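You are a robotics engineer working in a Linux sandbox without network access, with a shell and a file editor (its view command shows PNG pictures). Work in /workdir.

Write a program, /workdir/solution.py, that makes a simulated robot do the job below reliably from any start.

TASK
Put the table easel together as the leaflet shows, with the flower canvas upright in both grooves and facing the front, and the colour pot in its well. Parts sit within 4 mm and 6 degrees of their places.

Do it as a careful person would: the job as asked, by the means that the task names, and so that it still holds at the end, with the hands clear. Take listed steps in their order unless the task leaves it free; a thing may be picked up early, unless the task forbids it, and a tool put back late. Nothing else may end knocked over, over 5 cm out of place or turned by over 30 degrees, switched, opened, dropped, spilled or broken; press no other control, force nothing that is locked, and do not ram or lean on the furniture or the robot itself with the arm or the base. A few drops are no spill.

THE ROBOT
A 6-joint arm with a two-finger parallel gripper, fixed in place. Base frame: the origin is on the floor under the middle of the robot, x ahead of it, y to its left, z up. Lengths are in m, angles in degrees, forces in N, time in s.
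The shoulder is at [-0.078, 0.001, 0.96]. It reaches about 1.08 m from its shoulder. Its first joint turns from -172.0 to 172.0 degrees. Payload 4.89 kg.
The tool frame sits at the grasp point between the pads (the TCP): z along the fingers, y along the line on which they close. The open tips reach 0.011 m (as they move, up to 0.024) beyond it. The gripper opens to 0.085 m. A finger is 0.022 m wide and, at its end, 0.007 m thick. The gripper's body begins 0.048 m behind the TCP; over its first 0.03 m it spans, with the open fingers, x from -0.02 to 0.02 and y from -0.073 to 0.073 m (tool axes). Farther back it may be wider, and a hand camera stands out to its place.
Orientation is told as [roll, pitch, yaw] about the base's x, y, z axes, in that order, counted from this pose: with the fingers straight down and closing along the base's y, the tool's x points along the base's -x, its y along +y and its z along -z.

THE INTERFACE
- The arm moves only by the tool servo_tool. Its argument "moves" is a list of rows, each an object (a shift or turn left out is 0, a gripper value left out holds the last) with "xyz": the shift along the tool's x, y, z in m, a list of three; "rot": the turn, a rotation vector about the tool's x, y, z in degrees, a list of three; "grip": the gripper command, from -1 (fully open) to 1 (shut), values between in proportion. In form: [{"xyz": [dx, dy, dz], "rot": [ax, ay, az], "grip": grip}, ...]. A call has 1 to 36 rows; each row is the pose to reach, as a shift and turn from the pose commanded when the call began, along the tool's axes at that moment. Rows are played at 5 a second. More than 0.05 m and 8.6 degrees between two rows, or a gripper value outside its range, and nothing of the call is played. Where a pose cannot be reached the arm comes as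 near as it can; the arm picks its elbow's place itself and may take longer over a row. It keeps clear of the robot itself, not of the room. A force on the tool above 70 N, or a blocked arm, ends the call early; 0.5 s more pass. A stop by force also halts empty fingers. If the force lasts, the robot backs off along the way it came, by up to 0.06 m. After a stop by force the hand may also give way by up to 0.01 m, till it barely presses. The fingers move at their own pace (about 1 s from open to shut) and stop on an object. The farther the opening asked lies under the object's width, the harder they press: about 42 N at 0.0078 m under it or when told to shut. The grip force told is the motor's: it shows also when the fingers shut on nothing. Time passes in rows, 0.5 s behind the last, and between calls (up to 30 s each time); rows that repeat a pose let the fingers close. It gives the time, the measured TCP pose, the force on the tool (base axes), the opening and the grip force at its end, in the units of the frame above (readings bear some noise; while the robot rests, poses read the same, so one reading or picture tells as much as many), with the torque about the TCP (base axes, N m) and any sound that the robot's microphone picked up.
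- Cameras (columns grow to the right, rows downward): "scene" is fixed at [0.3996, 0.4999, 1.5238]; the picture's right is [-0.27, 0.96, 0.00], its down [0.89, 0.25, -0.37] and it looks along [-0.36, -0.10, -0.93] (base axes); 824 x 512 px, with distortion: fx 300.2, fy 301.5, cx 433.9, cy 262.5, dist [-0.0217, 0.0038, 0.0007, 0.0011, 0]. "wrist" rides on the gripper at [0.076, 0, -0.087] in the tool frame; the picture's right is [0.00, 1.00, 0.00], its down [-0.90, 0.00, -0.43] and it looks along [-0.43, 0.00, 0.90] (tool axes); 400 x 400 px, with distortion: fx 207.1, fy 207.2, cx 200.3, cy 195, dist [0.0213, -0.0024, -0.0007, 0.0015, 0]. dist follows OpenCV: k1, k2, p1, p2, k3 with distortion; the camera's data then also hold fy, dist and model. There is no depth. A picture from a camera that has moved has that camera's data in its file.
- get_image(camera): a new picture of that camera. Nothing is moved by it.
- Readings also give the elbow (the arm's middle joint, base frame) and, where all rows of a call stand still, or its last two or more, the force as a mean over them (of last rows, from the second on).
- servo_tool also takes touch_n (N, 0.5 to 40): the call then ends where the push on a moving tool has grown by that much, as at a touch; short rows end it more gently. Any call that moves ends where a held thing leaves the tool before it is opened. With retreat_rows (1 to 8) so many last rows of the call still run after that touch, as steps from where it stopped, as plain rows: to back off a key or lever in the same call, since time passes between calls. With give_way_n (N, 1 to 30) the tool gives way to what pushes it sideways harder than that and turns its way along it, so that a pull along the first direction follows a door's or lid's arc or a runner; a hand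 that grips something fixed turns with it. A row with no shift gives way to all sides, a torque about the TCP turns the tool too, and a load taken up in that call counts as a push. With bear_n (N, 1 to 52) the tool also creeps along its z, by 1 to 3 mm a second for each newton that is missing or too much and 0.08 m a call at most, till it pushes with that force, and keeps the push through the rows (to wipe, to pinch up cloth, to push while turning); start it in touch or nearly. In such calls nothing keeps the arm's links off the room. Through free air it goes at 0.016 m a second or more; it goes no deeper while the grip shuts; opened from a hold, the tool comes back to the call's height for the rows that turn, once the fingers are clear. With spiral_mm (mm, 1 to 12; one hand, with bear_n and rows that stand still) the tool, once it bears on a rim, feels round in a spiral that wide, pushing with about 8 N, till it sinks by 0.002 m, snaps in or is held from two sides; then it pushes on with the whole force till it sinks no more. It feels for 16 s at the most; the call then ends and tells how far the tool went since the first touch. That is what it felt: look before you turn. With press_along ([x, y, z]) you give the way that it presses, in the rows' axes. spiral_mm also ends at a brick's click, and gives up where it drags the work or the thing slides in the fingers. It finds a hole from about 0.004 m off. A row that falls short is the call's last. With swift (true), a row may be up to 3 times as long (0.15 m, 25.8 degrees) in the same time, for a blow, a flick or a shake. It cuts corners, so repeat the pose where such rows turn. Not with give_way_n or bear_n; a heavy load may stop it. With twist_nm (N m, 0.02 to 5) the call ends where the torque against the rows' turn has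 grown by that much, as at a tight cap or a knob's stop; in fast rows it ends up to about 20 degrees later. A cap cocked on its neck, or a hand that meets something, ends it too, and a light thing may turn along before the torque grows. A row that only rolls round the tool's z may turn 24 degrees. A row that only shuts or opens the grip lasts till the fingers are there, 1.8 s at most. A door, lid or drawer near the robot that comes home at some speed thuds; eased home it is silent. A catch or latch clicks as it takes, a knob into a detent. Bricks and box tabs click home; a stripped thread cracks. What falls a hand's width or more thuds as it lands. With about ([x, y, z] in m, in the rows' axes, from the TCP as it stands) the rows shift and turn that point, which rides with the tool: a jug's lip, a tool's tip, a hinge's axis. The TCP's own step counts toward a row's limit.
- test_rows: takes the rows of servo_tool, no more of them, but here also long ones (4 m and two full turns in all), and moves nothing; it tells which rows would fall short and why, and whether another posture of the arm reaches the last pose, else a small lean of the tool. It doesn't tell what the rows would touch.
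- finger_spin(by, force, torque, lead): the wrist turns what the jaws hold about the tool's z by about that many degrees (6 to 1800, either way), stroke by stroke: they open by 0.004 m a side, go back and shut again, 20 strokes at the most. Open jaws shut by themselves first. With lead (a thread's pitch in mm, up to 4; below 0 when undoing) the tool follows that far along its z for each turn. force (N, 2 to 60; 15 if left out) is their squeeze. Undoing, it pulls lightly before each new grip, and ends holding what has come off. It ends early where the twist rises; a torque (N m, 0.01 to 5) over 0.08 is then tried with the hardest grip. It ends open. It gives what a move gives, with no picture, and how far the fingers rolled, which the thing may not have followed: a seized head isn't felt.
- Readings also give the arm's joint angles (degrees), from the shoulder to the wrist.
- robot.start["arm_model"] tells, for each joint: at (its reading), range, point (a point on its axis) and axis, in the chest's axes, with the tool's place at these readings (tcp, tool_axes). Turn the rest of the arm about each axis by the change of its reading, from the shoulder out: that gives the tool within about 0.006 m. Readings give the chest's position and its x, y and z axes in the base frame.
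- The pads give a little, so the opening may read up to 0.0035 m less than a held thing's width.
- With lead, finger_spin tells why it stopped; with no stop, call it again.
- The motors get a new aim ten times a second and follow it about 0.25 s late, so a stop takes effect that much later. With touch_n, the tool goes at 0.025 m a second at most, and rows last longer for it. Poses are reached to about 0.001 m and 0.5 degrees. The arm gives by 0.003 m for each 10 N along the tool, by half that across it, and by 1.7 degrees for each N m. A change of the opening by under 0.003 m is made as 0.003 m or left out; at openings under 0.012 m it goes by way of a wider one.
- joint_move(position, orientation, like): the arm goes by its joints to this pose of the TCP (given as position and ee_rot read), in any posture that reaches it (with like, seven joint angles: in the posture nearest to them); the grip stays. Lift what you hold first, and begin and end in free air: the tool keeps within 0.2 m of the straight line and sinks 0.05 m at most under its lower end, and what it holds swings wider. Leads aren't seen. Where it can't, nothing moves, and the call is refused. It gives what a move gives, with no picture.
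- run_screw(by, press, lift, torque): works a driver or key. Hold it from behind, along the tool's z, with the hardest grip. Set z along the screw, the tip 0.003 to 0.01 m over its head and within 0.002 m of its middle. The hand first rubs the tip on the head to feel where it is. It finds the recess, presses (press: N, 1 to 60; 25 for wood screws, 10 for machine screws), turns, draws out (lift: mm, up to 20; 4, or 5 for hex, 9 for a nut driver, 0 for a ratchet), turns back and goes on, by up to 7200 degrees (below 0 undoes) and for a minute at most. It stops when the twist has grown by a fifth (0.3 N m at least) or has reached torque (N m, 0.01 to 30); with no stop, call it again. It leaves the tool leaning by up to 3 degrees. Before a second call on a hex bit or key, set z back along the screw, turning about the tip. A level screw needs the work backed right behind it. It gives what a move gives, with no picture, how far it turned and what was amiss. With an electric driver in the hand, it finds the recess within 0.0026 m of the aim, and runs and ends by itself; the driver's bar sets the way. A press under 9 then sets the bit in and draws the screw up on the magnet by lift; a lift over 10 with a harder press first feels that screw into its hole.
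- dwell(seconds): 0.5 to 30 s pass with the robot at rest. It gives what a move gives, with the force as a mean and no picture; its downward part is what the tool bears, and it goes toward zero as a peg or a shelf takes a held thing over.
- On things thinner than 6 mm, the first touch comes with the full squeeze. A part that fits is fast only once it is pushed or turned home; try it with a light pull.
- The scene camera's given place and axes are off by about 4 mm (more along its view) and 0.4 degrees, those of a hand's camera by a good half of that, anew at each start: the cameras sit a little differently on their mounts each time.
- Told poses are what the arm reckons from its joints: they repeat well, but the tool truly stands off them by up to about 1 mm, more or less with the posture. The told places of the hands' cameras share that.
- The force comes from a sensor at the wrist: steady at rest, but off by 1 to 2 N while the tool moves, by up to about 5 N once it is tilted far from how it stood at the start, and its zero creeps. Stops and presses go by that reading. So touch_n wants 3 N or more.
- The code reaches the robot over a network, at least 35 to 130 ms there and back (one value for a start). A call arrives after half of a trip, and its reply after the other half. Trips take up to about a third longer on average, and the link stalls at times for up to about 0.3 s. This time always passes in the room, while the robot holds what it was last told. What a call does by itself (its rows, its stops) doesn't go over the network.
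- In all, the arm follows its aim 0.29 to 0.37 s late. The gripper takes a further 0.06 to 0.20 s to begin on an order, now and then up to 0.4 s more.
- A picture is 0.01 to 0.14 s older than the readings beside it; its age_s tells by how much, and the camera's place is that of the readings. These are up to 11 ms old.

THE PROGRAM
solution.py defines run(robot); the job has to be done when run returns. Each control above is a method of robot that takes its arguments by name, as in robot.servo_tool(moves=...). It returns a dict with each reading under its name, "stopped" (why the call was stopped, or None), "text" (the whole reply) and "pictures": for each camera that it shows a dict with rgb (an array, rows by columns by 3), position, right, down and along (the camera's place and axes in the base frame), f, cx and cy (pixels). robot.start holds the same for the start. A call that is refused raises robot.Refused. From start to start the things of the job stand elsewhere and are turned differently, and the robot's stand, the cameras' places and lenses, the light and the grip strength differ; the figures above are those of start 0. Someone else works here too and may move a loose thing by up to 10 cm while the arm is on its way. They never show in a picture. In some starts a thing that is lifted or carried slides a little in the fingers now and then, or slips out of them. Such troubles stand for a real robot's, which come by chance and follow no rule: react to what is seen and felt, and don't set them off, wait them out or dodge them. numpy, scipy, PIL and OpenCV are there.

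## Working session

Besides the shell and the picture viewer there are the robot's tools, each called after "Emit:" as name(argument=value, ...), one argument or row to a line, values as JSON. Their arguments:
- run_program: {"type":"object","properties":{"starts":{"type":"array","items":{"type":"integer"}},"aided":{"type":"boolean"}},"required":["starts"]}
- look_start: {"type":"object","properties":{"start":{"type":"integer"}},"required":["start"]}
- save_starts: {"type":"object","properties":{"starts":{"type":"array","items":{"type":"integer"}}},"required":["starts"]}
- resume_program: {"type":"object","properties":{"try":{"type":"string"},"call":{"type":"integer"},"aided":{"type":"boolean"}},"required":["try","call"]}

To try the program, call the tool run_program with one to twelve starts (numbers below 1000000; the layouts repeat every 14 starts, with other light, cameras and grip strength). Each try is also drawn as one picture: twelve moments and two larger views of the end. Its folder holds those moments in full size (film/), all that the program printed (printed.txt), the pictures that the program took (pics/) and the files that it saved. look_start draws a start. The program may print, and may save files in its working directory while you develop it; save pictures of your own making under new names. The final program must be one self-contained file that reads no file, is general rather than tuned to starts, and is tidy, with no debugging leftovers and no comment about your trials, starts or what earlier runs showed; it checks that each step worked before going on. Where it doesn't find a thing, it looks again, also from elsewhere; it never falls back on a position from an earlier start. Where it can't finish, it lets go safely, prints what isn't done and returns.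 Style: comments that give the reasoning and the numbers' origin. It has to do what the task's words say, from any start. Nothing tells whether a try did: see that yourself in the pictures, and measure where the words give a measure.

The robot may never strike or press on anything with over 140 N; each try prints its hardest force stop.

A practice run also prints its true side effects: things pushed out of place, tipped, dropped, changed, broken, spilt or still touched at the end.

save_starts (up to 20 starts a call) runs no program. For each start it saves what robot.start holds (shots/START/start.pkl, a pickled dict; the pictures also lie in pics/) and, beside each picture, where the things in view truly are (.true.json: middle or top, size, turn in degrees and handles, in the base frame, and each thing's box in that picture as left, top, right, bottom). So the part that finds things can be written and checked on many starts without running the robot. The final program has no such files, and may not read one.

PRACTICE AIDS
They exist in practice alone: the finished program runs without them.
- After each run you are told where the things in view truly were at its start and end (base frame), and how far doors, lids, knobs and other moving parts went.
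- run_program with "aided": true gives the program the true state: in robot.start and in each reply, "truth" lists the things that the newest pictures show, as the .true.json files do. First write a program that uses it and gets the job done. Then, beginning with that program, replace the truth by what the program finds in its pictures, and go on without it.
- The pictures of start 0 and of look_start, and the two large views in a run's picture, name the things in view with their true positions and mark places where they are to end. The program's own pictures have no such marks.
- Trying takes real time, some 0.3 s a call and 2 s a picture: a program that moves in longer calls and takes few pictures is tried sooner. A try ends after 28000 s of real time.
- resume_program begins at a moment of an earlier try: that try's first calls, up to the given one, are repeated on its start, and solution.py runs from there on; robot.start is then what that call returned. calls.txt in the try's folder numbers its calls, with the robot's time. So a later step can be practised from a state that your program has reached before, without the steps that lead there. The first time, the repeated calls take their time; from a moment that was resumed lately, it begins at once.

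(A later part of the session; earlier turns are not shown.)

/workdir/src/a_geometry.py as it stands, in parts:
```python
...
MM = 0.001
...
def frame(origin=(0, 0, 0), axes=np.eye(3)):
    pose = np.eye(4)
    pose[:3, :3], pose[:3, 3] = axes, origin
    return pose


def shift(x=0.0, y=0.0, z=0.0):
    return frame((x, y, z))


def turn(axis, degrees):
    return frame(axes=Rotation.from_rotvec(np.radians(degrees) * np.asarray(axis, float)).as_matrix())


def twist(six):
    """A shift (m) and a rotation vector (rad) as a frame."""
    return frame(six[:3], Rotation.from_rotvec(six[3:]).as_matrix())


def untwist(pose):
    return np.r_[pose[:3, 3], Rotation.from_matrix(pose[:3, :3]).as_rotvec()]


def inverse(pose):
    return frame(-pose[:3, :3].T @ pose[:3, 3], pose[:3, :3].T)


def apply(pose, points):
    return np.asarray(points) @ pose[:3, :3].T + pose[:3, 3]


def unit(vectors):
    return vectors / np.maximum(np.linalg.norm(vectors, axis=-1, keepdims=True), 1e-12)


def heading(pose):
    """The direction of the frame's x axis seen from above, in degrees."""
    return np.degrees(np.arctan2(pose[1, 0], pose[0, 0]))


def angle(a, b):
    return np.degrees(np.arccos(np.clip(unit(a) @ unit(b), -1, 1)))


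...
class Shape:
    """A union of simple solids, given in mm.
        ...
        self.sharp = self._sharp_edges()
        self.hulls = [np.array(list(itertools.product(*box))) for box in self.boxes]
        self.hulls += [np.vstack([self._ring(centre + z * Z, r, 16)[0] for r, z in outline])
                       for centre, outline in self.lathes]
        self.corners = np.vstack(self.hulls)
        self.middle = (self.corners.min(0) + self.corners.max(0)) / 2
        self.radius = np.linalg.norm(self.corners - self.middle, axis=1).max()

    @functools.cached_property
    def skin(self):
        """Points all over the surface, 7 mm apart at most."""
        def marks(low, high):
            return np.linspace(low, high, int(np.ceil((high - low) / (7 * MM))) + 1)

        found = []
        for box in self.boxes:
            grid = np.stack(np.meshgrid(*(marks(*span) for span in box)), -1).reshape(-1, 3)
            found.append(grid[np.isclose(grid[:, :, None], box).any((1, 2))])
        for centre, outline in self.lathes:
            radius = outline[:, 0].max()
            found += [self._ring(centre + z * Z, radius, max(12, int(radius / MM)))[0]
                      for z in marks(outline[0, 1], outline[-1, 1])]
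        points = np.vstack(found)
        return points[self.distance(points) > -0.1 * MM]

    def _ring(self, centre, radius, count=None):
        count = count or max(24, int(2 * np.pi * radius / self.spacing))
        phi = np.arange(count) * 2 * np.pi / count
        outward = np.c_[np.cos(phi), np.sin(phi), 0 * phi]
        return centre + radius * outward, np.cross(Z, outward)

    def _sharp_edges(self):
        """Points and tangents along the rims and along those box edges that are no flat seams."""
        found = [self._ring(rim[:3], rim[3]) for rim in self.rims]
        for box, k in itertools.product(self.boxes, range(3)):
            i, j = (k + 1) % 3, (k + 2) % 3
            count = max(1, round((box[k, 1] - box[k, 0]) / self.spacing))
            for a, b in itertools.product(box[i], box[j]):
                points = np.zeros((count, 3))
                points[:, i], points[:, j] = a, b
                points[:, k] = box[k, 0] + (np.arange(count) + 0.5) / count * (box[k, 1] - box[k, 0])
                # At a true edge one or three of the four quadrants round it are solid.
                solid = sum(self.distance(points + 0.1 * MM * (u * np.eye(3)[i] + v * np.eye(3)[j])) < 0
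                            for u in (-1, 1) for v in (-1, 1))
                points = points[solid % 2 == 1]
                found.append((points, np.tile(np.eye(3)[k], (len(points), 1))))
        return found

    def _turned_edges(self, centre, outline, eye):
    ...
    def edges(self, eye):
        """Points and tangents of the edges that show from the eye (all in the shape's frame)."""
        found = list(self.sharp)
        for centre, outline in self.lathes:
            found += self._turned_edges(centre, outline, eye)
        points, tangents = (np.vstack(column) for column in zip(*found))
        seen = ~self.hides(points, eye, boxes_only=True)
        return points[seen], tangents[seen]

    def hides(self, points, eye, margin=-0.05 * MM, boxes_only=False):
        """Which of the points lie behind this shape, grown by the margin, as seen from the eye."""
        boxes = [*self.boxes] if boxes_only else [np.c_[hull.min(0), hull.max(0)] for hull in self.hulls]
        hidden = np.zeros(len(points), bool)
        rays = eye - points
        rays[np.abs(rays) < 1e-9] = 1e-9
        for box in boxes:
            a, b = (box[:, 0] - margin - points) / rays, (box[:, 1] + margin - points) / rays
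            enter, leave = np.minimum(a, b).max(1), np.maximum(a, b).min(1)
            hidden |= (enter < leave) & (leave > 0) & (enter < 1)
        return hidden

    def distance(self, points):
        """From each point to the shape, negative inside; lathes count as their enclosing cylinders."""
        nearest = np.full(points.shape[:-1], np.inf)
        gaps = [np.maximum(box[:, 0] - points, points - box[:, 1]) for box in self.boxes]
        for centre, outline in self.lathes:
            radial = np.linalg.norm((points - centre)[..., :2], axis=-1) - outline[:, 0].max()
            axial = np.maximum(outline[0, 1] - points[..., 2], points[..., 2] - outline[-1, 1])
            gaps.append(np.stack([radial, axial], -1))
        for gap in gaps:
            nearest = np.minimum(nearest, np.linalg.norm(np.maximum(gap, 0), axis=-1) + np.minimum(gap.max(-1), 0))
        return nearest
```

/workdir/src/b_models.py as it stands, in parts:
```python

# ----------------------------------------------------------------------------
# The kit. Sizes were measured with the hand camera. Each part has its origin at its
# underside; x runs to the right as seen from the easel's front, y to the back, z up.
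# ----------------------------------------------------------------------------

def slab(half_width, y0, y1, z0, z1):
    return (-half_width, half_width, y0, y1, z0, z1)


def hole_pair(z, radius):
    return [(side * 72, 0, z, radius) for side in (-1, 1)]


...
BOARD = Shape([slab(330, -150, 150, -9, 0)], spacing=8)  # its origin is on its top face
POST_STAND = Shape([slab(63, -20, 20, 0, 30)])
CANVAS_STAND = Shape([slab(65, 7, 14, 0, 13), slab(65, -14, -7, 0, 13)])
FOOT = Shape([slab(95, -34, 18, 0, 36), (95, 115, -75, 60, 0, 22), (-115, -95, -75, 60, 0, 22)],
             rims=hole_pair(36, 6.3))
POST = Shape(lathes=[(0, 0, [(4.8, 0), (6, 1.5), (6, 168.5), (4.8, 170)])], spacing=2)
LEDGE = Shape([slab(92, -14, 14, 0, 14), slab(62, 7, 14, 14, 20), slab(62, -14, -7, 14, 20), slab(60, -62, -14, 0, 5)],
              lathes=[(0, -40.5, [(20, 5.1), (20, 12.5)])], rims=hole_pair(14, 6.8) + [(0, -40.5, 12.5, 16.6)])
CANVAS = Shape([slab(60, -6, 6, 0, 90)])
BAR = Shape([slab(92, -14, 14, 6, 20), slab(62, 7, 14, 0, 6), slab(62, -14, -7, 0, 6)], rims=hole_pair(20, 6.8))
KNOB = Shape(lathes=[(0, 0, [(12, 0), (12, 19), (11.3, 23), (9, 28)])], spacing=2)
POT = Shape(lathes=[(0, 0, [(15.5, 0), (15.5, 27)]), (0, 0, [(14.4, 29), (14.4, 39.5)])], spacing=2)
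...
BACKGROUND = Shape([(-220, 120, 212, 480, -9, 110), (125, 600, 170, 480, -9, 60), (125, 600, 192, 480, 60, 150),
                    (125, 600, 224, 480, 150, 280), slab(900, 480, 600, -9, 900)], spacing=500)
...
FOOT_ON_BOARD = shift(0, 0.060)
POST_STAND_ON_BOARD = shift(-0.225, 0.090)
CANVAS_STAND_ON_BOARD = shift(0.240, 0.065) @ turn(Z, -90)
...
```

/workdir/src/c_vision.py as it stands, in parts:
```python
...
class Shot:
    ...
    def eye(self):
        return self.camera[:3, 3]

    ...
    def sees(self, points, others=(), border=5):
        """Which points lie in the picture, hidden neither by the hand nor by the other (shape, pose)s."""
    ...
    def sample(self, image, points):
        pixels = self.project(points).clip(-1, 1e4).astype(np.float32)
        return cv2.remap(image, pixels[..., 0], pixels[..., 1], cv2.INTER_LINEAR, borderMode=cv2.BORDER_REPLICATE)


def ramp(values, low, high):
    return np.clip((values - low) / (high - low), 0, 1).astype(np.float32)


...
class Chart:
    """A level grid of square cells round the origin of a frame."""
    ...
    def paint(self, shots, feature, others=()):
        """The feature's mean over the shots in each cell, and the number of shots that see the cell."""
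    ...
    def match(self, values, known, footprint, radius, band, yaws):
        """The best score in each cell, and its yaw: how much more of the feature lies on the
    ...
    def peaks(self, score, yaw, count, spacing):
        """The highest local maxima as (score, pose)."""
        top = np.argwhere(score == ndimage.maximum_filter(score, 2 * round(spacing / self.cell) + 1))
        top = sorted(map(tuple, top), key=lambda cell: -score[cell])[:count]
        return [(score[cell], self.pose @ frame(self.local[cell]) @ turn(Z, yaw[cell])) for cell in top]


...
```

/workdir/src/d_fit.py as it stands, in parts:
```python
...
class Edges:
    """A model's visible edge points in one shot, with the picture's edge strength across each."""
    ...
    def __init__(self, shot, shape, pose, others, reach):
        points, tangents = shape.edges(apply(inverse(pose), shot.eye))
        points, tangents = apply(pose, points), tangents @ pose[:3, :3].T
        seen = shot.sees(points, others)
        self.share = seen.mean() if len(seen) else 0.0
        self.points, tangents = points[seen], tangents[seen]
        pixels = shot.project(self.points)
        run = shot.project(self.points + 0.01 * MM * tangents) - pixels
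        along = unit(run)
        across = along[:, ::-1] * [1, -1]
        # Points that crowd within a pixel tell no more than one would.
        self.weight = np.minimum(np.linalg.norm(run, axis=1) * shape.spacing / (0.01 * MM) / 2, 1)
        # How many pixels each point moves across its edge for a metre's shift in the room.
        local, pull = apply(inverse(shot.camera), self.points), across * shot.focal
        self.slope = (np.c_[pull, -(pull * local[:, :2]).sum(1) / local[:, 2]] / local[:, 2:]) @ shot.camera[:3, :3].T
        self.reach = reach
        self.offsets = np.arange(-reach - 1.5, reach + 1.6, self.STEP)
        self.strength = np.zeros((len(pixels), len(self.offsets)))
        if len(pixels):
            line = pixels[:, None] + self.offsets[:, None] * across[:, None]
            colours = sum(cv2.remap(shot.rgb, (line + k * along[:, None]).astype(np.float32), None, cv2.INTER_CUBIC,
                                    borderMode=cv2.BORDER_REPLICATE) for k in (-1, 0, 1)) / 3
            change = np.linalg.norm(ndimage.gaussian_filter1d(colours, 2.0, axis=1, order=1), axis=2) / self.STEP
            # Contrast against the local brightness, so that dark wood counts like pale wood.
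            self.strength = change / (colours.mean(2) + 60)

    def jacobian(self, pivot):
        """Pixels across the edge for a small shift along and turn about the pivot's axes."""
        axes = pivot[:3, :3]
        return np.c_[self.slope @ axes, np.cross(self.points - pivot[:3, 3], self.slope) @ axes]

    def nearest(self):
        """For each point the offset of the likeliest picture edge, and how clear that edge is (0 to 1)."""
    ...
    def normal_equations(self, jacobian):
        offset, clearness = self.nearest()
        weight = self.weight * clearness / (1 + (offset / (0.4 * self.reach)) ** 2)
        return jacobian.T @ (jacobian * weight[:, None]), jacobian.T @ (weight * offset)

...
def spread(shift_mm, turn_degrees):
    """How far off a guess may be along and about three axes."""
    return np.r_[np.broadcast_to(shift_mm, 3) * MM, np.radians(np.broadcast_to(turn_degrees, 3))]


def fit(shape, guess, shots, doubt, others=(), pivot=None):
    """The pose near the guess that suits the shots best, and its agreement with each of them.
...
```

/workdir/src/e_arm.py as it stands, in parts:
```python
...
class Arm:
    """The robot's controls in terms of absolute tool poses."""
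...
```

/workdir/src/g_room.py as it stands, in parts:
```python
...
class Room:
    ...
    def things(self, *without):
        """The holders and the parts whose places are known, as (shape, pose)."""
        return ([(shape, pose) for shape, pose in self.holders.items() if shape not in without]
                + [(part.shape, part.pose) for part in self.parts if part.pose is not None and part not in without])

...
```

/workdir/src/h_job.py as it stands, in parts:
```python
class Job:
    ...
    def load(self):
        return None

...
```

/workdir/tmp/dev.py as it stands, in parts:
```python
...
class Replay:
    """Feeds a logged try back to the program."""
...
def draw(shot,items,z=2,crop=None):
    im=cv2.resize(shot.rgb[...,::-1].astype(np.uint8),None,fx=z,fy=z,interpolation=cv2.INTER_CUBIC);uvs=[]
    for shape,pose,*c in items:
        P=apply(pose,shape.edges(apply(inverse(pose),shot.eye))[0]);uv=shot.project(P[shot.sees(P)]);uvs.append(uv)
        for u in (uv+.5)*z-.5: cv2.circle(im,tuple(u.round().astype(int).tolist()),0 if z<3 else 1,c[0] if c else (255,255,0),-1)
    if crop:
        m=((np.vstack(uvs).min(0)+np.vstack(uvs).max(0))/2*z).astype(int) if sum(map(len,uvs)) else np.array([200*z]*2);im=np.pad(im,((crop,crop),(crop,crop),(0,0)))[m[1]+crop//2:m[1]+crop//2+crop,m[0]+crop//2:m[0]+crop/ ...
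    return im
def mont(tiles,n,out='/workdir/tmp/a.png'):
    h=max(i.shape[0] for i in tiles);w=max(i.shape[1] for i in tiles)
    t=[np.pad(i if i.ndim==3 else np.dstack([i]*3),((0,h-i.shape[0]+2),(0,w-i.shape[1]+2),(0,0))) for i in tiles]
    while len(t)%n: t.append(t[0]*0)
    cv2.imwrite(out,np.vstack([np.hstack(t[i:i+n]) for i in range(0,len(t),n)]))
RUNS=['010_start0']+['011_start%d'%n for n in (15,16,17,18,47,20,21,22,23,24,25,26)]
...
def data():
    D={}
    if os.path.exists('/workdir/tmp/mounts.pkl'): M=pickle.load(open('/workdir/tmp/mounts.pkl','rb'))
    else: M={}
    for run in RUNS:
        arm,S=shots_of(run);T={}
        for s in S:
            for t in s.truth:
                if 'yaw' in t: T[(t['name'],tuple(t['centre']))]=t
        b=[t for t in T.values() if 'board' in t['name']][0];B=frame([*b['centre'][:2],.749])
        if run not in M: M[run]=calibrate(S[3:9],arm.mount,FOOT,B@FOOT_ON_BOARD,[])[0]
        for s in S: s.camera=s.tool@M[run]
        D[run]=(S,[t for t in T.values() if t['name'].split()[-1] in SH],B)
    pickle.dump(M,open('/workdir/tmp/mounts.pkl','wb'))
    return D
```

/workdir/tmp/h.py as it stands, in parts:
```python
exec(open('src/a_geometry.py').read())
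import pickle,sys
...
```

View /workdir/tmp/a.png

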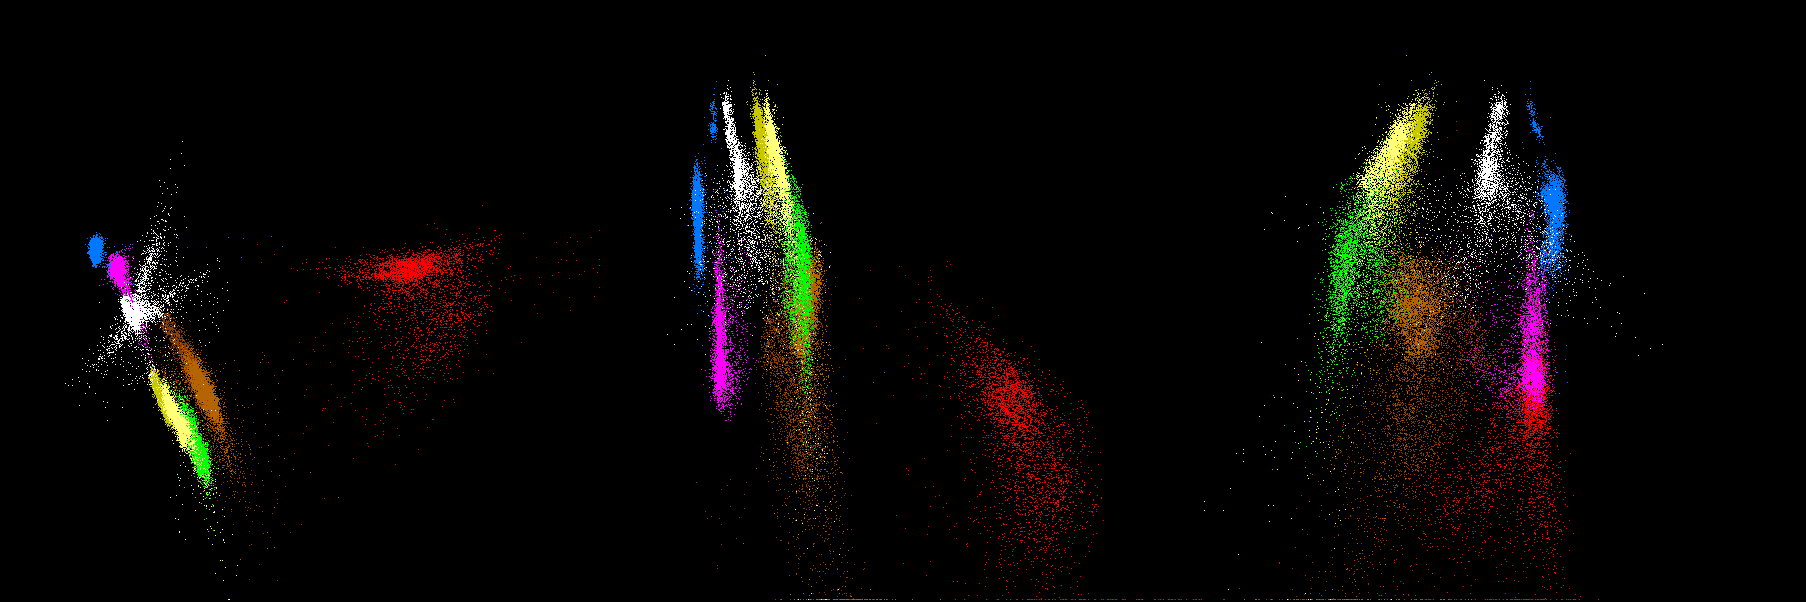

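```bash
cd /workdir && python3 - <<'E'
s=open('src/a_geometry.py').read()
s=s.replace('''        found = list(self.sharp)
        for centre, outline in self.lathes:''','''        points, tangents = self.sharp
        facing = self.distance(points + 0.5 * MM * unit(eye - points)) > -0.01 * MM
        found = [(points[facing], tangents[facing])]
        for centre, outline in self.lathes:''')
s=s.replace('''        found = [self._ring(rim[:3], rim[3]) for rim in self.rims]
''','''        found = [np.zeros((2, 0, 3))] + [self._ring(rim[:3], rim[3]) for rim in self.rims]
''')
s=s.replace('''                found.append((points, np.tile(np.eye(3)[k], (len(points), 1))))
        return found
''','''                found.append((points, np.tile(np.eye(3)[k], (len(points), 1))))
        return [np.vstack(column) for column in zip(*found)]
''')
s=s.replace('''    def _ring(self, centre, radius, count=None):''','''    @functools.cached_property
    def core(self):
        """Points well inside the shape: wherever they are seen from, the picture has the shape's colour."""
        points = np.random.default_rng(0).uniform(self.corners.min(0), self.corners.max(0), (4000, 3))
        return points[self.distance(points) < -2 * MM][:200]

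    def resting(self, up):
        """The pose in which the shape stands on the origin with this axis of its own upward."""
        pose = frame(axes=Rotation.align_vectors([Z], [up])[0].as_matrix())
        return shift(*-apply(pose, self.middle)[:2], -apply(pose, self.corners)[:, 2].min()) @ pose

    def _ring(self, centre, radius, count=None):''')
open('src/a_geometry.py','w').write(s)
s=open('src/b_models.py').read()
s=s.replace("(11.3, 23), (9, 28)])], spacing=2)","(11.3, 23), (9, 28)])], rims=[(0, 0, 0, 6)], spacing=2)")
s=s.replace("rims=hole_pair(14, 6.8) + [(0, -40.5, 12.5, 16.6)])","\n              rims=hole_pair(0, 6.8) + hole_pair(14, 6.8) + [(0, -40.5, 12.5, 16.6)])").replace("12.5)])], \n","12.5)])],\n")
s=s.replace("slab(62, -14, -7, 0, 6)], rims=hole_pair(20, 6.8))","slab(62, -14, -7, 0, 6)],\n            rims=hole_pair(6, 6.8) + hole_pair(20, 6.8))")
open('src/b_models.py','w').write(s)
s=open('src/c_vision.py').read()
s=s.replace('''

# ----------------------------------------------------------------------------
# Coarse search''','''

def board_colour(shots, board):
    points = Chart(board, 0.3, 0.13, 0.01).points
    return np.median(np.vstack([shot.sample(shot.log, points)[shot.sees(points)] for shot in shots]), axis=0)


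def likeness(shot, white_point, material):
    """How much each pixel looks like the material (0 to 1), judged against the board's colour.

    Typical (red, blue, light) from hand-camera pictures: board (0, 0, 0), table (-0.25, 0.37, -0.2),
    beech (0.13, -0.13, -0.45), walnut (0.15, 0.03, -0.7), knob (0.95, 0.3, -1.1),
    pot lid (-0.16, 0.32, -0.8), canvas (-0.09, 0.22, -0.15).
    """
    colour = shot.log - white_point
    light = colour[..., 1]
    red, blue = colour[..., 0] - light, colour[..., 2] - light
    scarlet = ramp(red, 0.4, 0.65)
    off_line = red + 0.62 * blue  # the board, the table and their blends all have this near 0
    if material == "red":
        return scarlet
    if material == "walnut":
        return ramp(off_line, 0.06, 0.12) * ramp(blue, 0.34, 0.24) * ramp(light, -0.15, -0.4) * (1 - scarlet)
    if material == "beech":
        return ramp(blue, -0.02, -0.08) * ramp(off_line, 0.16, 0.1)
    if material == "pot":
        return ramp(blue, 0.1, 0.22) * ramp(red, -0.24, -0.2) * ramp(light, -0.2, -0.5) * (1 - scarlet)
    return ramp(blue, 0.06, 0.14) * ramp(red, -0.23, -0.18) * ramp(light, -0.9, -0.6)


# ----------------------------------------------------------------------------
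# Coarse search''')
open('src/c_vision.py','w').write(s)
E
cat > src/f_parts.py <<'E'


class Part:
    def __init__(self, name, shape, material, rests, spins):
        self.name, self.shape, self.material = name, shape, material
        self.rests, self.spins = rests, spins
        self.pose = None
E
cat > src/g2_find.py <<'E'


Sighting = collections.namedtuple("Sighting", "score pose edges fill")


class Finder:
    """Finds parts in shots."""

    def __init__(self, room, white_point):
        self.room, self.white_point = room, white_point

    def fill(self, part, pose, shots, others):
        """The share of the part's outline that has its colour, in the shot where it is least."""
        points, shares = apply(pose, part.shape.core), []
        for shot in shots:
            seen = shot.sees(points, others)
            if seen.mean() > 0.4:
                shares.append(shot.sample(likeness(shot, self.white_point, part.material), points[seen][None]).mean())
        return min(shares, default=0.0)

    def judge(self, part, guess, shots, doubt):
        others = self.room.things(part)
        shots = [shot for shot in shots if shot.sees(apply(guess, part.shape.core), others).mean() > 0.4]
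        if not shots:
            return Sighting(0.0, guess, 0.0, 0.0)
        pose, agreement = fit(part.shape, guess, shots, doubt, others)
        edges, fill = np.mean(agreement), self.fill(part, pose, shots, others)
        return Sighting(edges * fill, pose, edges, fill)

    def lay(self, part, place, rest):
        """The part at rest at this place, on the board or the table, and how far off that may be."""
        pose = frame(place[:3, 3] * [1, 1, 0] + self.room.board[2, 3] * Z) @ turn(Z, heading(place)) @ rest
        local = apply(inverse(self.room.board) @ pose, part.shape.core) * [1, 1, 0]
        share = (BOARD.distance(local - 4 * MM * Z) < 0).mean()
        if share > 0.7 or share == 0:
            return shift(z=0 if share else BOARD.boxes[0, 2, 0]) @ pose, spread((5, 5, 0.7), (0.3, 0.3, 6))
        return shift(z=-3 * MM) @ pose, spread((5, 5, 3), (4, 4, 6))  # astride the board's edge

    def search(self, part, shots, centre, half_x, half_y):
        """The best sighting of the part in this stretch of the table, however it rests."""
        board, others, found = self.room.board, self.room.things(part), []
        for up in part.rests:
            rest = part.shape.resting(up)
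            height = apply(rest, part.shape.corners)[:, 2].max()
            level = max(height / 2, height - 15 * MM)
            chart = Chart(frame(centre * [1, 1, 0] + (board[2, 3] + level - 3 * MM) * Z, board[:3, :3]),
                          half_x, half_y, 2.5 * MM)
            values, count = chart.paint(shots, lambda shot: likeness(shot, self.white_point, part.material), others)
            known = (count > 0) & (BACKGROUND.distance(apply(inverse(board), chart.points)) > -10 * MM)

            def footprint(points):
                return np.any([part.shape.distance(apply(inverse(rest), points + z * Z)) < 0
                               for z in np.linspace(2 * MM, height - 2 * MM, 3)], axis=0)

            upright = abs(up @ Z) > 0.9
            yaws = [0] if upright and part.spins > 2 else range(0, 360, 6 if part.shape.radius > 0.05 else 30)
            score, yaw = chart.match(values, known, footprint, part.shape.radius, 10 * MM, yaws)
            for value, place in chart.peaks(score, yaw, 2, 0.02):
                if value > 0.2:
                    for flip in (0,) if upright else (0, 180):
                        guess, doubt = self.lay(part, place @ turn(Z, flip), rest)
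                        found.append(self.judge(part, guess, shots, doubt))
        return sorted(found, key=lambda sighting: -sighting.score)
E
cat > tmp/t7.py <<'E'
exec(open('tmp/dev.py').read())
np.set_printoptions(precision=1)
D=data();tiles=[]
for run,(S,T,B) in D.items():
    room=Room(None);room.board=B;room.holders={FOOT:B@FOOT_ON_BOARD,POST_STAND:B@POST_STAND_ON_BOARD,CANVAS_STAND:B@CANVAS_STAND_ON_BOARD}
    sv=S[:3];F=Finder(room,board_colour(sv,B));t0=time.time()
    room.parts=[Part('post',POST,'beech',[X],24),Part('post',POST,'beech',[X],24),Part('canvas',CANVAS,'canvas',[Z],1),Part('ledge',LEDGE,'walnut',[Z],1),Part('bar',BAR,'walnut',[Z],2),Part('pot',POT,'pot',[Z,X],24),Part('knob',KNOB,'red',[Z,X],24),Part('knob',KNOB,'red',[Z,X],24)]
    line=run[4:]
    for p,g in zip(room.parts,[B@POST_STAND_ON_BOARD@shift(.035),B@POST_STAND_ON_BOARD@shift(-.035),B@CANVAS_STAND_ON_BOARD]+[None]*5):
        if g is not None: r=[F.judge(p,g,sv,spread((2,2,1),(1,1,1)))]
        else: r=F.search(p,sv,apply(B,[0,.02,0]),.52,.25)
        p.pose=r[0].pose;m=apply(p.pose,p.shape.middle)
        t=min([t for t in T if p.name in t['name']],key=lambda t:np.linalg.norm(t['centre']-m))
        far=[x for x in r if np.linalg.norm(apply(x.pose,p.shape.middle)-m)>.015]
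        line+=' | %s %.1f t%d/%d e%.2f f%.2f'%(p.name[:2],np.linalg.norm(m-t['centre'])*1000,angle(p.pose[:3,2],Z),t['tilt'],r[0].edges,r[0].fill)+(' (%.2f)'%far[0].score if far else '')
    print(line,'%.1fs'%(time.time()-t0))
E
python3 tmp/t7.py
```

```text
Traceback (most recent call last):
  File "/workdir/tmp/t7.py", line 6, in <module>
    sv=S[:3];F=Finder(room,board_colour(sv,B));t0=time.time()
               ^^^^^^
NameError: name 'Finder' is not defined. Did you mean: 'filter'?
```

```bash
cd /workdir && mv src/g2_find.py src/h_find.py && mv src/h_job.py src/j_job.py && python3 tmp/t7.py
```

```text
start0 | po 0.6 t0/0 e0.92 f0.91 | po 0.7 t0/0 e0.94 f0.82 | ca 1.3 t1/0 e0.92 f0.96 | le 0.9 t0/0 e0.86 f0.92 (0.31) | ba 0.3 t0/0 e0.87 f0.95 (0.00) | po 0.8 t0/0 e0.82 f0.70 (0.12) | kn 1.0 t0/0 e0.79 f0.96 (0.72) | kn 0.4 t0/0 e0.76 f0.94 (0.00) 7.7s
start15 | po 0.9 t0/0 e0.93 f0.93 | po 0.6 t0/0 e0.94 f0.89 | ca 0.6 t0/0 e0.93 f0.95 | le 0.9 t0/0 e0.86 f0.91 (0.36) | ba 0.5 t0/0 e0.91 f0.95 (0.00) | po 0.8 t0/0 e0.79 f0.66 (0.00) | kn 1.6 t0/0 e0.75 f0.94 (0.65) | kn 1.0 t0/0 e0.67 f0.98 (0.00) 8.2s
start16 | po 1.4 t0/0 e0.90 f0.90 | po 1.2 t0/0 e0.91 f0.86 | ca 1.7 t0/0 e0.92 f0.95 | le 0.9 t0/0 e0.89 f0.92 (0.33) | ba 2.8 t7/11 e0.94 f0.99 (0.20) | po 1.2 t0/0 e0.67 f0.80 (0.33) | kn 1.7 t0/0 e0.79 f0.93 (0.68) | kn 1.8 t90/90 e0.72 f0.95 (0.00) 9.7s
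start17 | po 1.4 t0/0 e0.93 f0.95 | po 1.2 t0/0 e0.92 f0.86 | ca 1.7 t0/0 e0.92 f0.95 | le 1.6 t0/0 e0.89 f0.94 (0.44) | ba 1.9 t0/0 e0.96 f0.95 (0.00) | po 1.4 t0/0 e0.84 f0.86 (0.00) | kn 2.8 t0/0 e0.92 f0.98 (0.86) | kn 1.6 t0/0 e0.89 f0.96 (0.00) 7.3s
start18 | po 1.3 t0/0 e0.92 f0.95 | po 1.1 t0/0 e0.92 f0.81 | ca 1.7 t0/0 e0.93 f0.94 | le 1.4 t0/0 e0.93 f0.94 (0.36) | ba 1.4 t0/0 e0.90 f0.95 (0.00) | po 1.2 t0/0 e0.83 f0.79 (0.20) | kn 2.4 t0/0 e0.88 f0.99 (0.86) | kn 1.6 t0/0 e0.88 f0.99 (0.00) 8.5s
start47 | po 1.0 t0/0 e0.92 f0.92 | po 0.8 t0/0 e0.92 f0.80 | ca 1.5 t0/0 e0.93 f0.95 | le 0.9 t0/0 e0.88 f0.95 (0.35) | ba 1.0 t0/0 e0.96 f0.95 (0.12) | po 0.9 t0/0 e0.84 f0.85 (0.00) | kn 1.3 t0/0 e0.90 f0.97 (0.81) | kn 2.1 t0/0 e0.84 f0.97 (0.00) 8.2s
start20 | po 1.9 t0/0 e0.92 f0.90 | po 1.7 t0/0 e0.94 f0.83 | ca 1.6 t0/0 e0.93 f0.95 | le 1.5 t0/0 e0.84 f0.93 (0.35) | ba 1.4 t0/0 e0.96 f0.95 (0.28) | po 1.5 t0/0 e0.81 f0.84 (0.44) | kn 2.2 t0/0 e0.88 f0.96 (0.66) | kn 3.6 t89/89 e0.69 f0.96 (0.00) 9.4s
start21 | po 0.8 t0/0 e0.92 f0.93 | po 0.5 t0/0 e0.91 f0.84 | ca 1.0 t0/0 e0.95 f0.96 | le 1.1 t0/0 e0.85 f0.93 (0.30) | ba 0.9 t0/0 e0.94 f0.93 (0.00) | po 0.7 t0/0 e0.76 f0.82 (0.11) | kn 0.8 t0/0 e0.81 f0.97 (0.74) | kn 1.4 t0/0 e0.76 f0.97 (0.00) 7.9s
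start22 | po 0.7 t0/0 e0.93 f0.96 | po 0.8 t0/0 e0.93 f0.93 | ca 0.7 t0/0 e0.91 f0.95 | le 0.6 t0/0 e0.90 f0.94 (0.38) | ba 0.5 t1/0 e0.93 f0.97 (0.00) | po 0.5 t0/0 e0.79 f0.78 (0.18) | kn 0.9 t0/0 e0.79 f0.98 (0.74) | kn 0.9 t89/90 e0.77 f0.95 (0.00) 8.2s
start23 | po 0.8 t0/0 e0.93 f0.90 | po 0.7 t0/0 e0.93 f0.75 | ca 1.3 t0/0 e0.93 f0.95 | le 0.8 t0/0 e0.94 f0.90 (0.41) | ba 0.6 t0/0 e0.89 f0.94 (0.00) | po 0.8 t0/0 e0.80 f0.85 (0.48) | kn 2.3 t1/0 e0.85 f0.98 (0.72) | kn 1.9 t89/90 e0.74 f0.97 (0.00) 7.2s
start24 | po 0.7 t0/0 e0.93 f0.89 | po 0.5 t0/0 e0.93 f0.86 | ca 1.7 t0/0 e0.89 f0.95 | le 0.7 t0/0 e0.92 f0.89 (0.44) | ba 1.2 t2/0 e0.97 f0.97 (0.00) | po 450.1 t89/0 e0.59 f0.99 (0.32) | kn 1.7 t0/0 e0.76 f0.95 (0.68) | kn 0.8 t0/0 e0.72 f0.94 (0.00) 6.5s
start25 | po 1.3 t0/0 e0.90 f0.92 | po 1.2 t0/0 e0.92 f0.78 | ca 2.2 t0/0 e0.93 f0.95 | le 1.7 t0/0 e0.89 f0.93 (0.41) | ba 2.0 t0/0 e0.97 f0.92 (0.30) | po 2.0 t0/0 e0.87 f0.82 (0.19) | kn 1.4 t0/0 e0.88 f0.98 (0.80) | kn 1.4 t0/0 e0.86 f0.93 (0.00) 6.4s
start26 | po 0.6 t0/0 e0.91 f0.88 | po 0.6 t0/0 e0.93 f0.73 | ca 1.0 t0/0 e0.92 f0.96 | le 1.3 t0/0 e0.91 f0.96 (0.37) | ba 1.0 t0/0 e0.89 f0.98 (0.00) | po 1.3 t0/0 e0.83 f0.80 (0.31) | kn 1.2 t0/0 e0.81 f0.97 (0.74) | kn 1.8 t0/0 e0.77 f0.96 (0.00) 6.7s
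```

```bash
cd /workdir && python3 - <<'E'
s=open('src/a_geometry.py').read()
old=s[s.index("        boxes = [*self.boxes] if boxes_only"):s.index("    def distance(self, points):")]
new='''        def blocks(box, points):
            rays = eye - points + 1e-12
            a, b = (box[:, 0] - margin - points) / rays, (box[:, 1] + margin - points) / rays
            enter, leave = np.minimum(a, b).max(1), np.maximum(a, b).min(1)
            return (enter < leave) & (leave > 0) & (enter < 1)

        hidden = blocks(np.c_[self.corners.min(0), self.corners.max(0)], points)
        hulls, doubtful = self.hulls[:len(self.boxes) if boxes_only else None], points[hidden]
        hidden[hidden] = np.any([blocks(np.c_[hull.min(0), hull.max(0)], doubtful) for hull in hulls], axis=0)
        return hidden

'''
s=s.replace(old,new)
open('src/a_geometry.py','w').write(s)
E
cat > tmp/t8.py <<'E'
exec(open('tmp/dev.py').read())
np.set_printoptions(precision=2)
D=data();M=pickle.load(open('tmp/mounts.pkl','rb'))
d=dict(hx=95,y0=-34,y1=18,h=36,z0=0,rx=115,ry0=-75,ry1=60,rz=22,hr=6.3,hs=72)
def mk(d): return Shape([slab(d['hx'],d['y0'],d['y1'],d['z0'],d['h']),(d['hx'],d['rx'],d['ry0'],d['ry1'],d['z0'],d['rz']),(-d['rx'],-d['hx'],d['ry0'],d['ry1'],d['z0'],d['rz'])],rims=[(k*d['hs'],0,max(36,d['h']+.01),d['hr']) for k in(-1,1)])
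P={r:D[r][2]@FOOT_ON_BOARD@shift(0,0,-.0008) for r in D};keys=list(d);n=len(keys)
for it in range(6):
    sh=mk(d);alt=[mk({**d,k:d[k]+.001}) for k in keys];H=np.eye(n)*.01;G=np.zeros(n);loc={};ss=sw=0
    for r,(S,T,B) in D.items():
        h=np.zeros((n+10,n+10));g=np.zeros(n+10)
        for s in S[3:9]:
            s.camera=s.tool@M[r];eye=apply(inverse(P[r]),s.eye);p0=sh.edges(eye)[0];seen=s.sees(apply(P[r],p0));e=Edges(s,sh,P[r],[],1.5);J=[]
            for a in alt:
                p1=a.edges(eye)[0];j=(((p1-p0)@P[r][:3,:3].T)[seen]*e.slope).sum(1)/.001 if len(p1)==len(p0) else np.zeros(seen.sum());j[abs(j)>50]=0;J.append(j)
            J=np.c_[np.array(J).T,-e.jacobian(s.camera)*1e-3,e.jacobian(frame(P[r][:3,3]))[:,[0,1,2,5]]*1e-3]
            a,b=e.normal_equations(J);h+=a;g+=b;o,c=e.nearest();ss+=(c*e.weight*o*o).sum();sw+=(c*e.weight).sum()
        hi=np.linalg.inv(h[n:,n:]+np.eye(10)*.02);H+=h[:n,:n]-h[:n,n:]@hi@h[n:,:n];G+=g[:n]-h[:n,n:]@hi@g[n:];loc[r]=(hi,h[n:,:n],g[n:])
    st=np.linalg.solve(H,G)
    for k,v in zip(keys,st): d[k]+=v
    for r,(hi,hb,g) in loc.items():
        x=hi@(g-hb@st)*1e-3;M[r]=M[r]@twist(x[:6]);P[r]=frame(x[6:9])@P[r]@turn(Z,np.degrees(x[9]))
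    print({k:round(float(v),2) for k,v in d.items()},np.sqrt(ss/sw))
M0=Arm(Replay(RUNS[0])).told_mount
for r in D: print(r,untwist(inverse(D[r][2]@FOOT_ON_BOARD)@P[r])*1000,untwist(inverse(M0)@M[r])*1000)
r=RUNS[8];mont([draw(s,[(mk(d),P[r])],2)[:560] for s in (D[r][0][3],D[r][0][7],D[r][0][6],D[r][0][8])],2)
E
python3 tmp/t8.py
```

```text
{'hx': 95.24, 'y0': -34.13, 'y1': 18.08, 'h': 36.16, 'z0': -0.13, 'rx': 114.92, 'ry0': -74.86, 'ry1': 60.0, 'rz': 21.66, 'hr': 5.95, 'hs': 72.22} 0.718183488480424
{'hx': 95.33, 'y0': -34.2, 'y1': 18.1, 'h': 36.22, 'z0': -0.14, 'rx': 114.79, 'ry0': -74.75, 'ry1': 59.82, 'rz': 21.51, 'hr': 5.85, 'hs': 72.29} 0.6045407685686721
{'hx': 95.32, 'y0': -34.21, 'y1': 18.1, 'h': 36.12, 'z0': -0.2, 'rx': 114.66, 'ry0': -74.64, 'ry1': 59.58, 'rz': 21.36, 'hr': 5.83, 'hs': 72.29} 0.5500345863000098
{'hx': 95.3, 'y0': -34.22, 'y1': 18.1, 'h': 36.27, 'z0': -0.01, 'rx': 114.58, 'ry0': -74.55, 'ry1': 59.39, 'rz': 21.5, 'hr': 5.82, 'hs': 72.28} 0.5300119855379595
{'hx': 95.29, 'y0': -34.22, 'y1': 18.1, 'h': 36.27, 'z0': 0.07, 'rx': 114.53, 'ry0': -74.49, 'ry1': 59.23, 'rz': 21.51, 'hr': 5.82, 'hs': 72.27} 0.5232348058571586
{'hx': 95.28, 'y0': -34.22, 'y1': 18.1, 'h': 36.27, 'z0': 0.16, 'rx': 114.5, 'ry0': -74.44, 'ry1': 59.07, 'rz': 21.52, 'hr': 5.82, 'hs': 72.26} 0.5206220966772567
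010_start0 [0.27 0.05 0.04 0.   0.   2.35] [ 0.79  0.4  -3.45 -5.1   1.41 -2.34]
011_start15 [ 0.58 -0.38 -0.76  0.    0.    4.43] [-0.3  -0.63  2.29 -0.37  2.73 -4.93]
011_start16 [-0.09 -0.63 -0.88  0.    0.    1.63] [-0.68 -1.09  3.51  0.92  0.75 -2.05]
011_start17 [-0.58 -0.29 -1.39  0.    0.    6.3 ] [-1.23 -0.15 -0.14 -2.43 -3.29 -5.15]
011_start18 [ 0.12 -0.32 -1.28  0.    0.   -1.52] [ 0.75 -0.04 -2.83 -0.64 -2.99  3.21]
011_start47 [ 0.27 -0.15 -1.2   0.    0.    5.2 ] [ 0.54  0.17 -0.89 -3.46 -2.85 -8.54]
011_start20 [ 0.99 -0.77 -1.08  0.    0.   -5.72] [ 1.27 -0.95 -3.71 -1.53 -2.89  5.75]
011_start21 [ 0.01 -0.2  -0.49  0.    0.    3.51] [ 0.68 -1.38 -0.27 -1.64 -2.95 -6.72]
011_start22 [ 0.17  0.08 -0.6   0.    0.    3.04] [-0.14 -0.68 -1.66  2.54  2.51 -4.33]
011_start23 [ 0.19 -0.22 -0.89  0.    0.    6.06] [ 1.32 -0.52 -6.81  2.06  6.49 -6.68]
011_start24 [-0.04  0.37 -1.08  0.    0.    1.01] [-0.28 -0.69 -3.79 -2.34  2.24 -1.05]
011_start25 [-0.29  0.71 -0.09  0.    0.    5.9 ] [ 0.    0.11  0.39  0.36  3.32 -1.04]
011_start26 [ 0.25 -0.05 -0.89  0.    0.    2.08] [ 3.77  1.68 -3.17 -2.7  -3.42 -2.88]
```

View /workdir/tmp/a.png

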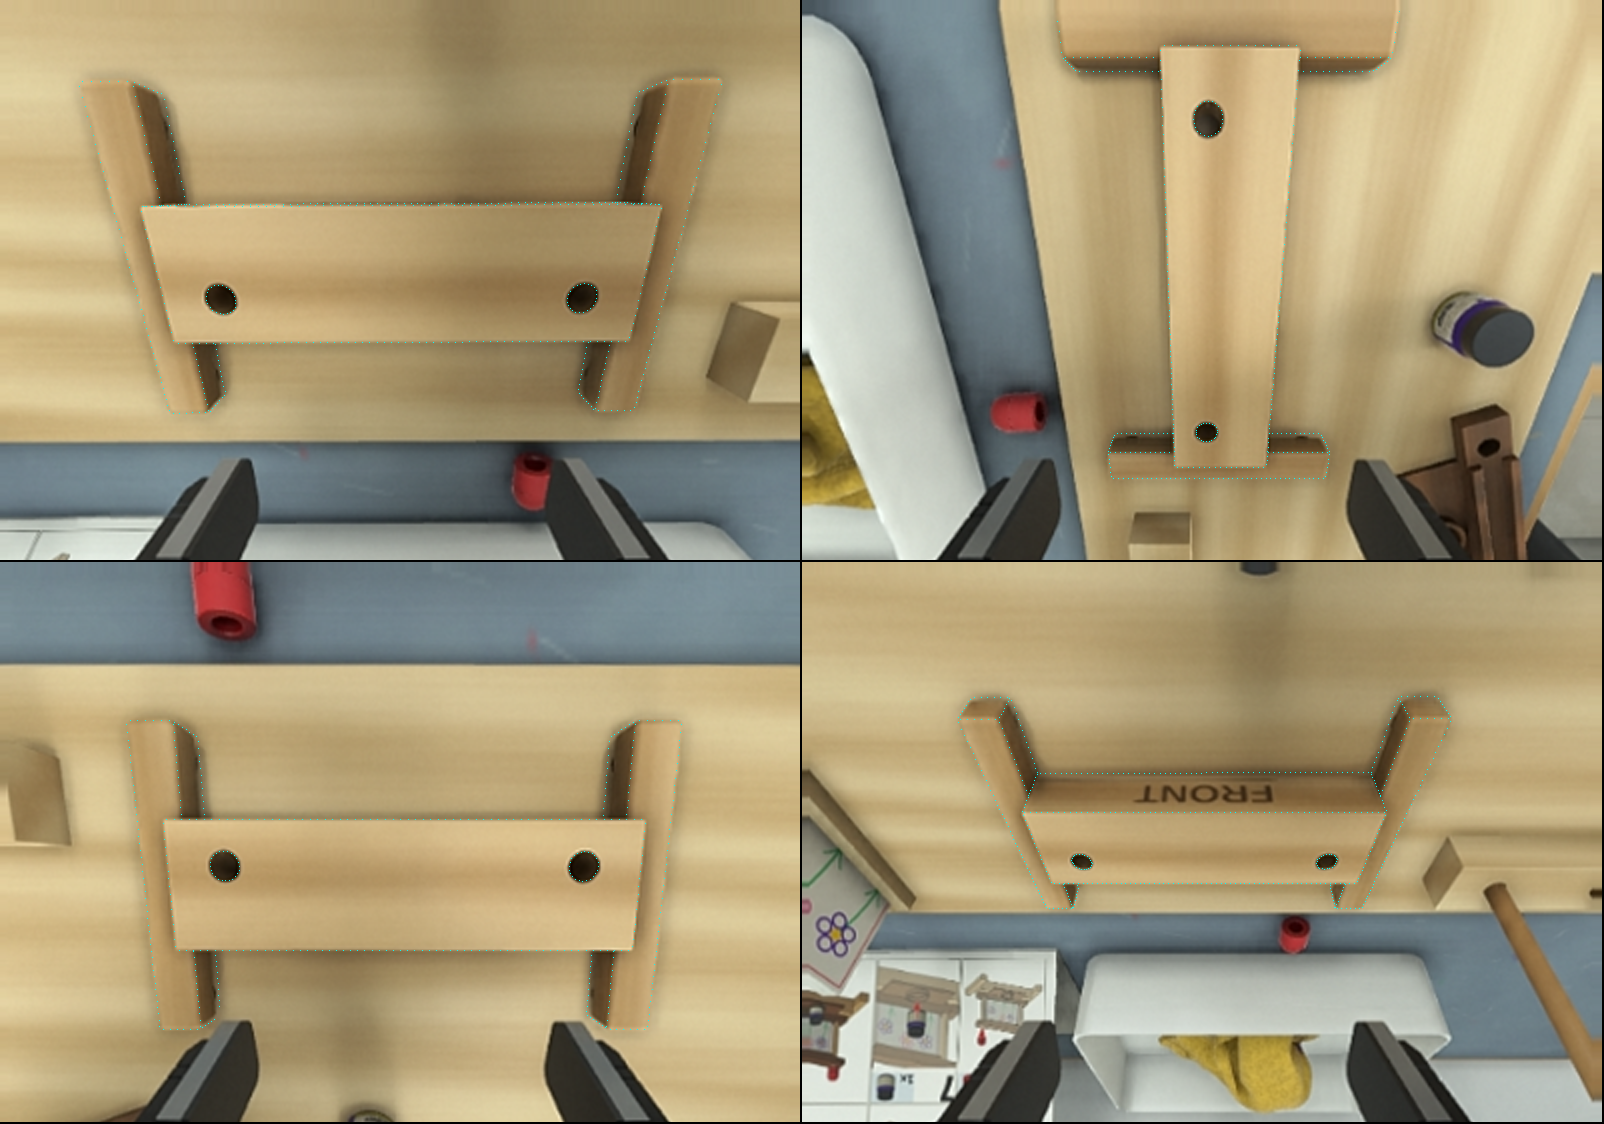

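```bash
cd /workdir && sed -i 's|self.strength = change / (colours.mean(2) + 60)|self.strength = change / (colours.mean((1, 2))[:, None] + 60)|' src/d_fit.py && sed -i 's/for s in S\[3:9\]:/for s in S[:9]:/' tmp/t8.py && python3 tmp/t8.py
```

```text
{'hx': 95.17, 'y0': -34.06, 'y1': 17.98, 'h': 36.08, 'z0': 0.09, 'rx': 114.67, 'ry0': -74.76, 'ry1': 59.89, 'rz': 21.89, 'hr': 6.14, 'hs': 72.18} 0.6959043383442614
{'hx': 95.25, 'y0': -34.1, 'y1': 18.0, 'h': 36.15, 'z0': 0.43, 'rx': 114.46, 'ry0': -74.6, 'ry1': 59.64, 'rz': 21.9, 'hr': 6.11, 'hs': 72.25} 0.5838286582950453
{'hx': 95.28, 'y0': -34.13, 'y1': 18.01, 'h': 36.19, 'z0': 0.89, 'rx': 114.36, 'ry0': -74.49, 'ry1': 59.42, 'rz': 21.94, 'hr': 6.11, 'hs': 72.27} 0.5330398303590738
{'hx': 95.3, 'y0': -34.15, 'y1': 18.01, 'h': 36.21, 'z0': 1.48, 'rx': 114.32, 'ry0': -74.43, 'ry1': 59.26, 'rz': 21.96, 'hr': 6.11, 'hs': 72.28} 0.5182023528896992
{'hx': 95.31, 'y0': -34.16, 'y1': 18.02, 'h': 36.22, 'z0': 2.18, 'rx': 114.32, 'ry0': -74.4, 'ry1': 59.15, 'rz': 21.97, 'hr': 6.11, 'hs': 72.29} 0.5121460494792324
{'hx': 95.33, 'y0': -34.17, 'y1': 18.02, 'h': 36.23, 'z0': 2.84, 'rx': 114.33, 'ry0': -74.37, 'ry1': 59.04, 'rz': 21.98, 'hr': 6.11, 'hs': 72.3} 0.4969597293308602
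010_start0 [ 0.28  0.07 -0.24  0.    0.    0.12] [ 1.03  0.43 -3.35 -4.63  0.01 -0.84]
011_start15 [ 0.55 -0.39 -0.58  0.    0.    0.38] [ 0.09 -0.65  1.93 -1.08  0.25 -1.88]
011_start16 [-0.11 -0.63 -0.89  0.    0.   -0.32] [-0.47 -0.92  3.41  1.73 -0.39 -0.84]
011_start17 [-0.65 -0.36 -0.95  0.    0.    1.08] [-1.04 -0.28 -0.75 -4.11 -5.3  -0.32]
011_start18 [ 0.1  -0.4  -0.88  0.    0.    0.14] [ 0.56 -0.42 -3.43 -3.66 -1.73  1.93]
011_start47 [ 0.23 -0.23 -0.92  0.    0.   -0.31] [ 0.55 -0.01 -1.37 -5.15 -4.11 -3.21]
011_start20 [ 1.04 -0.76 -1.09  0.    0.   -0.76] [ 0.6  -0.82 -3.81 -0.93  1.17  1.97]
011_start21 [-0.01 -0.26  0.05  0.    0.    0.65] [ 0.46 -1.4  -0.96 -2.94 -2.66 -3.56]
011_start22 [ 0.12  0.06 -0.59  0.    0.    1.32] [ 0.3  -0.68 -1.88  2.35  0.34 -3.25]
011_start23 [ 0.14 -0.21 -0.72  0.    0.    0.55] [ 1.56 -0.5  -7.15  1.66  4.35 -1.6 ]
011_start24 [-0.05  0.33 -1.09  0.    0.    1.49] [-0.05 -0.92 -4.03 -3.75  1.47 -2.13]
011_start25 [-0.34  0.73 -0.31  0.    0.    0.85] [0.45 0.49 0.47 2.62 0.3  3.13]
011_start26 [ 0.26 -0.08 -0.67  0.    0.    0.75] [ 3.1   1.7  -3.56 -3.28 -0.79 -0.31]
```

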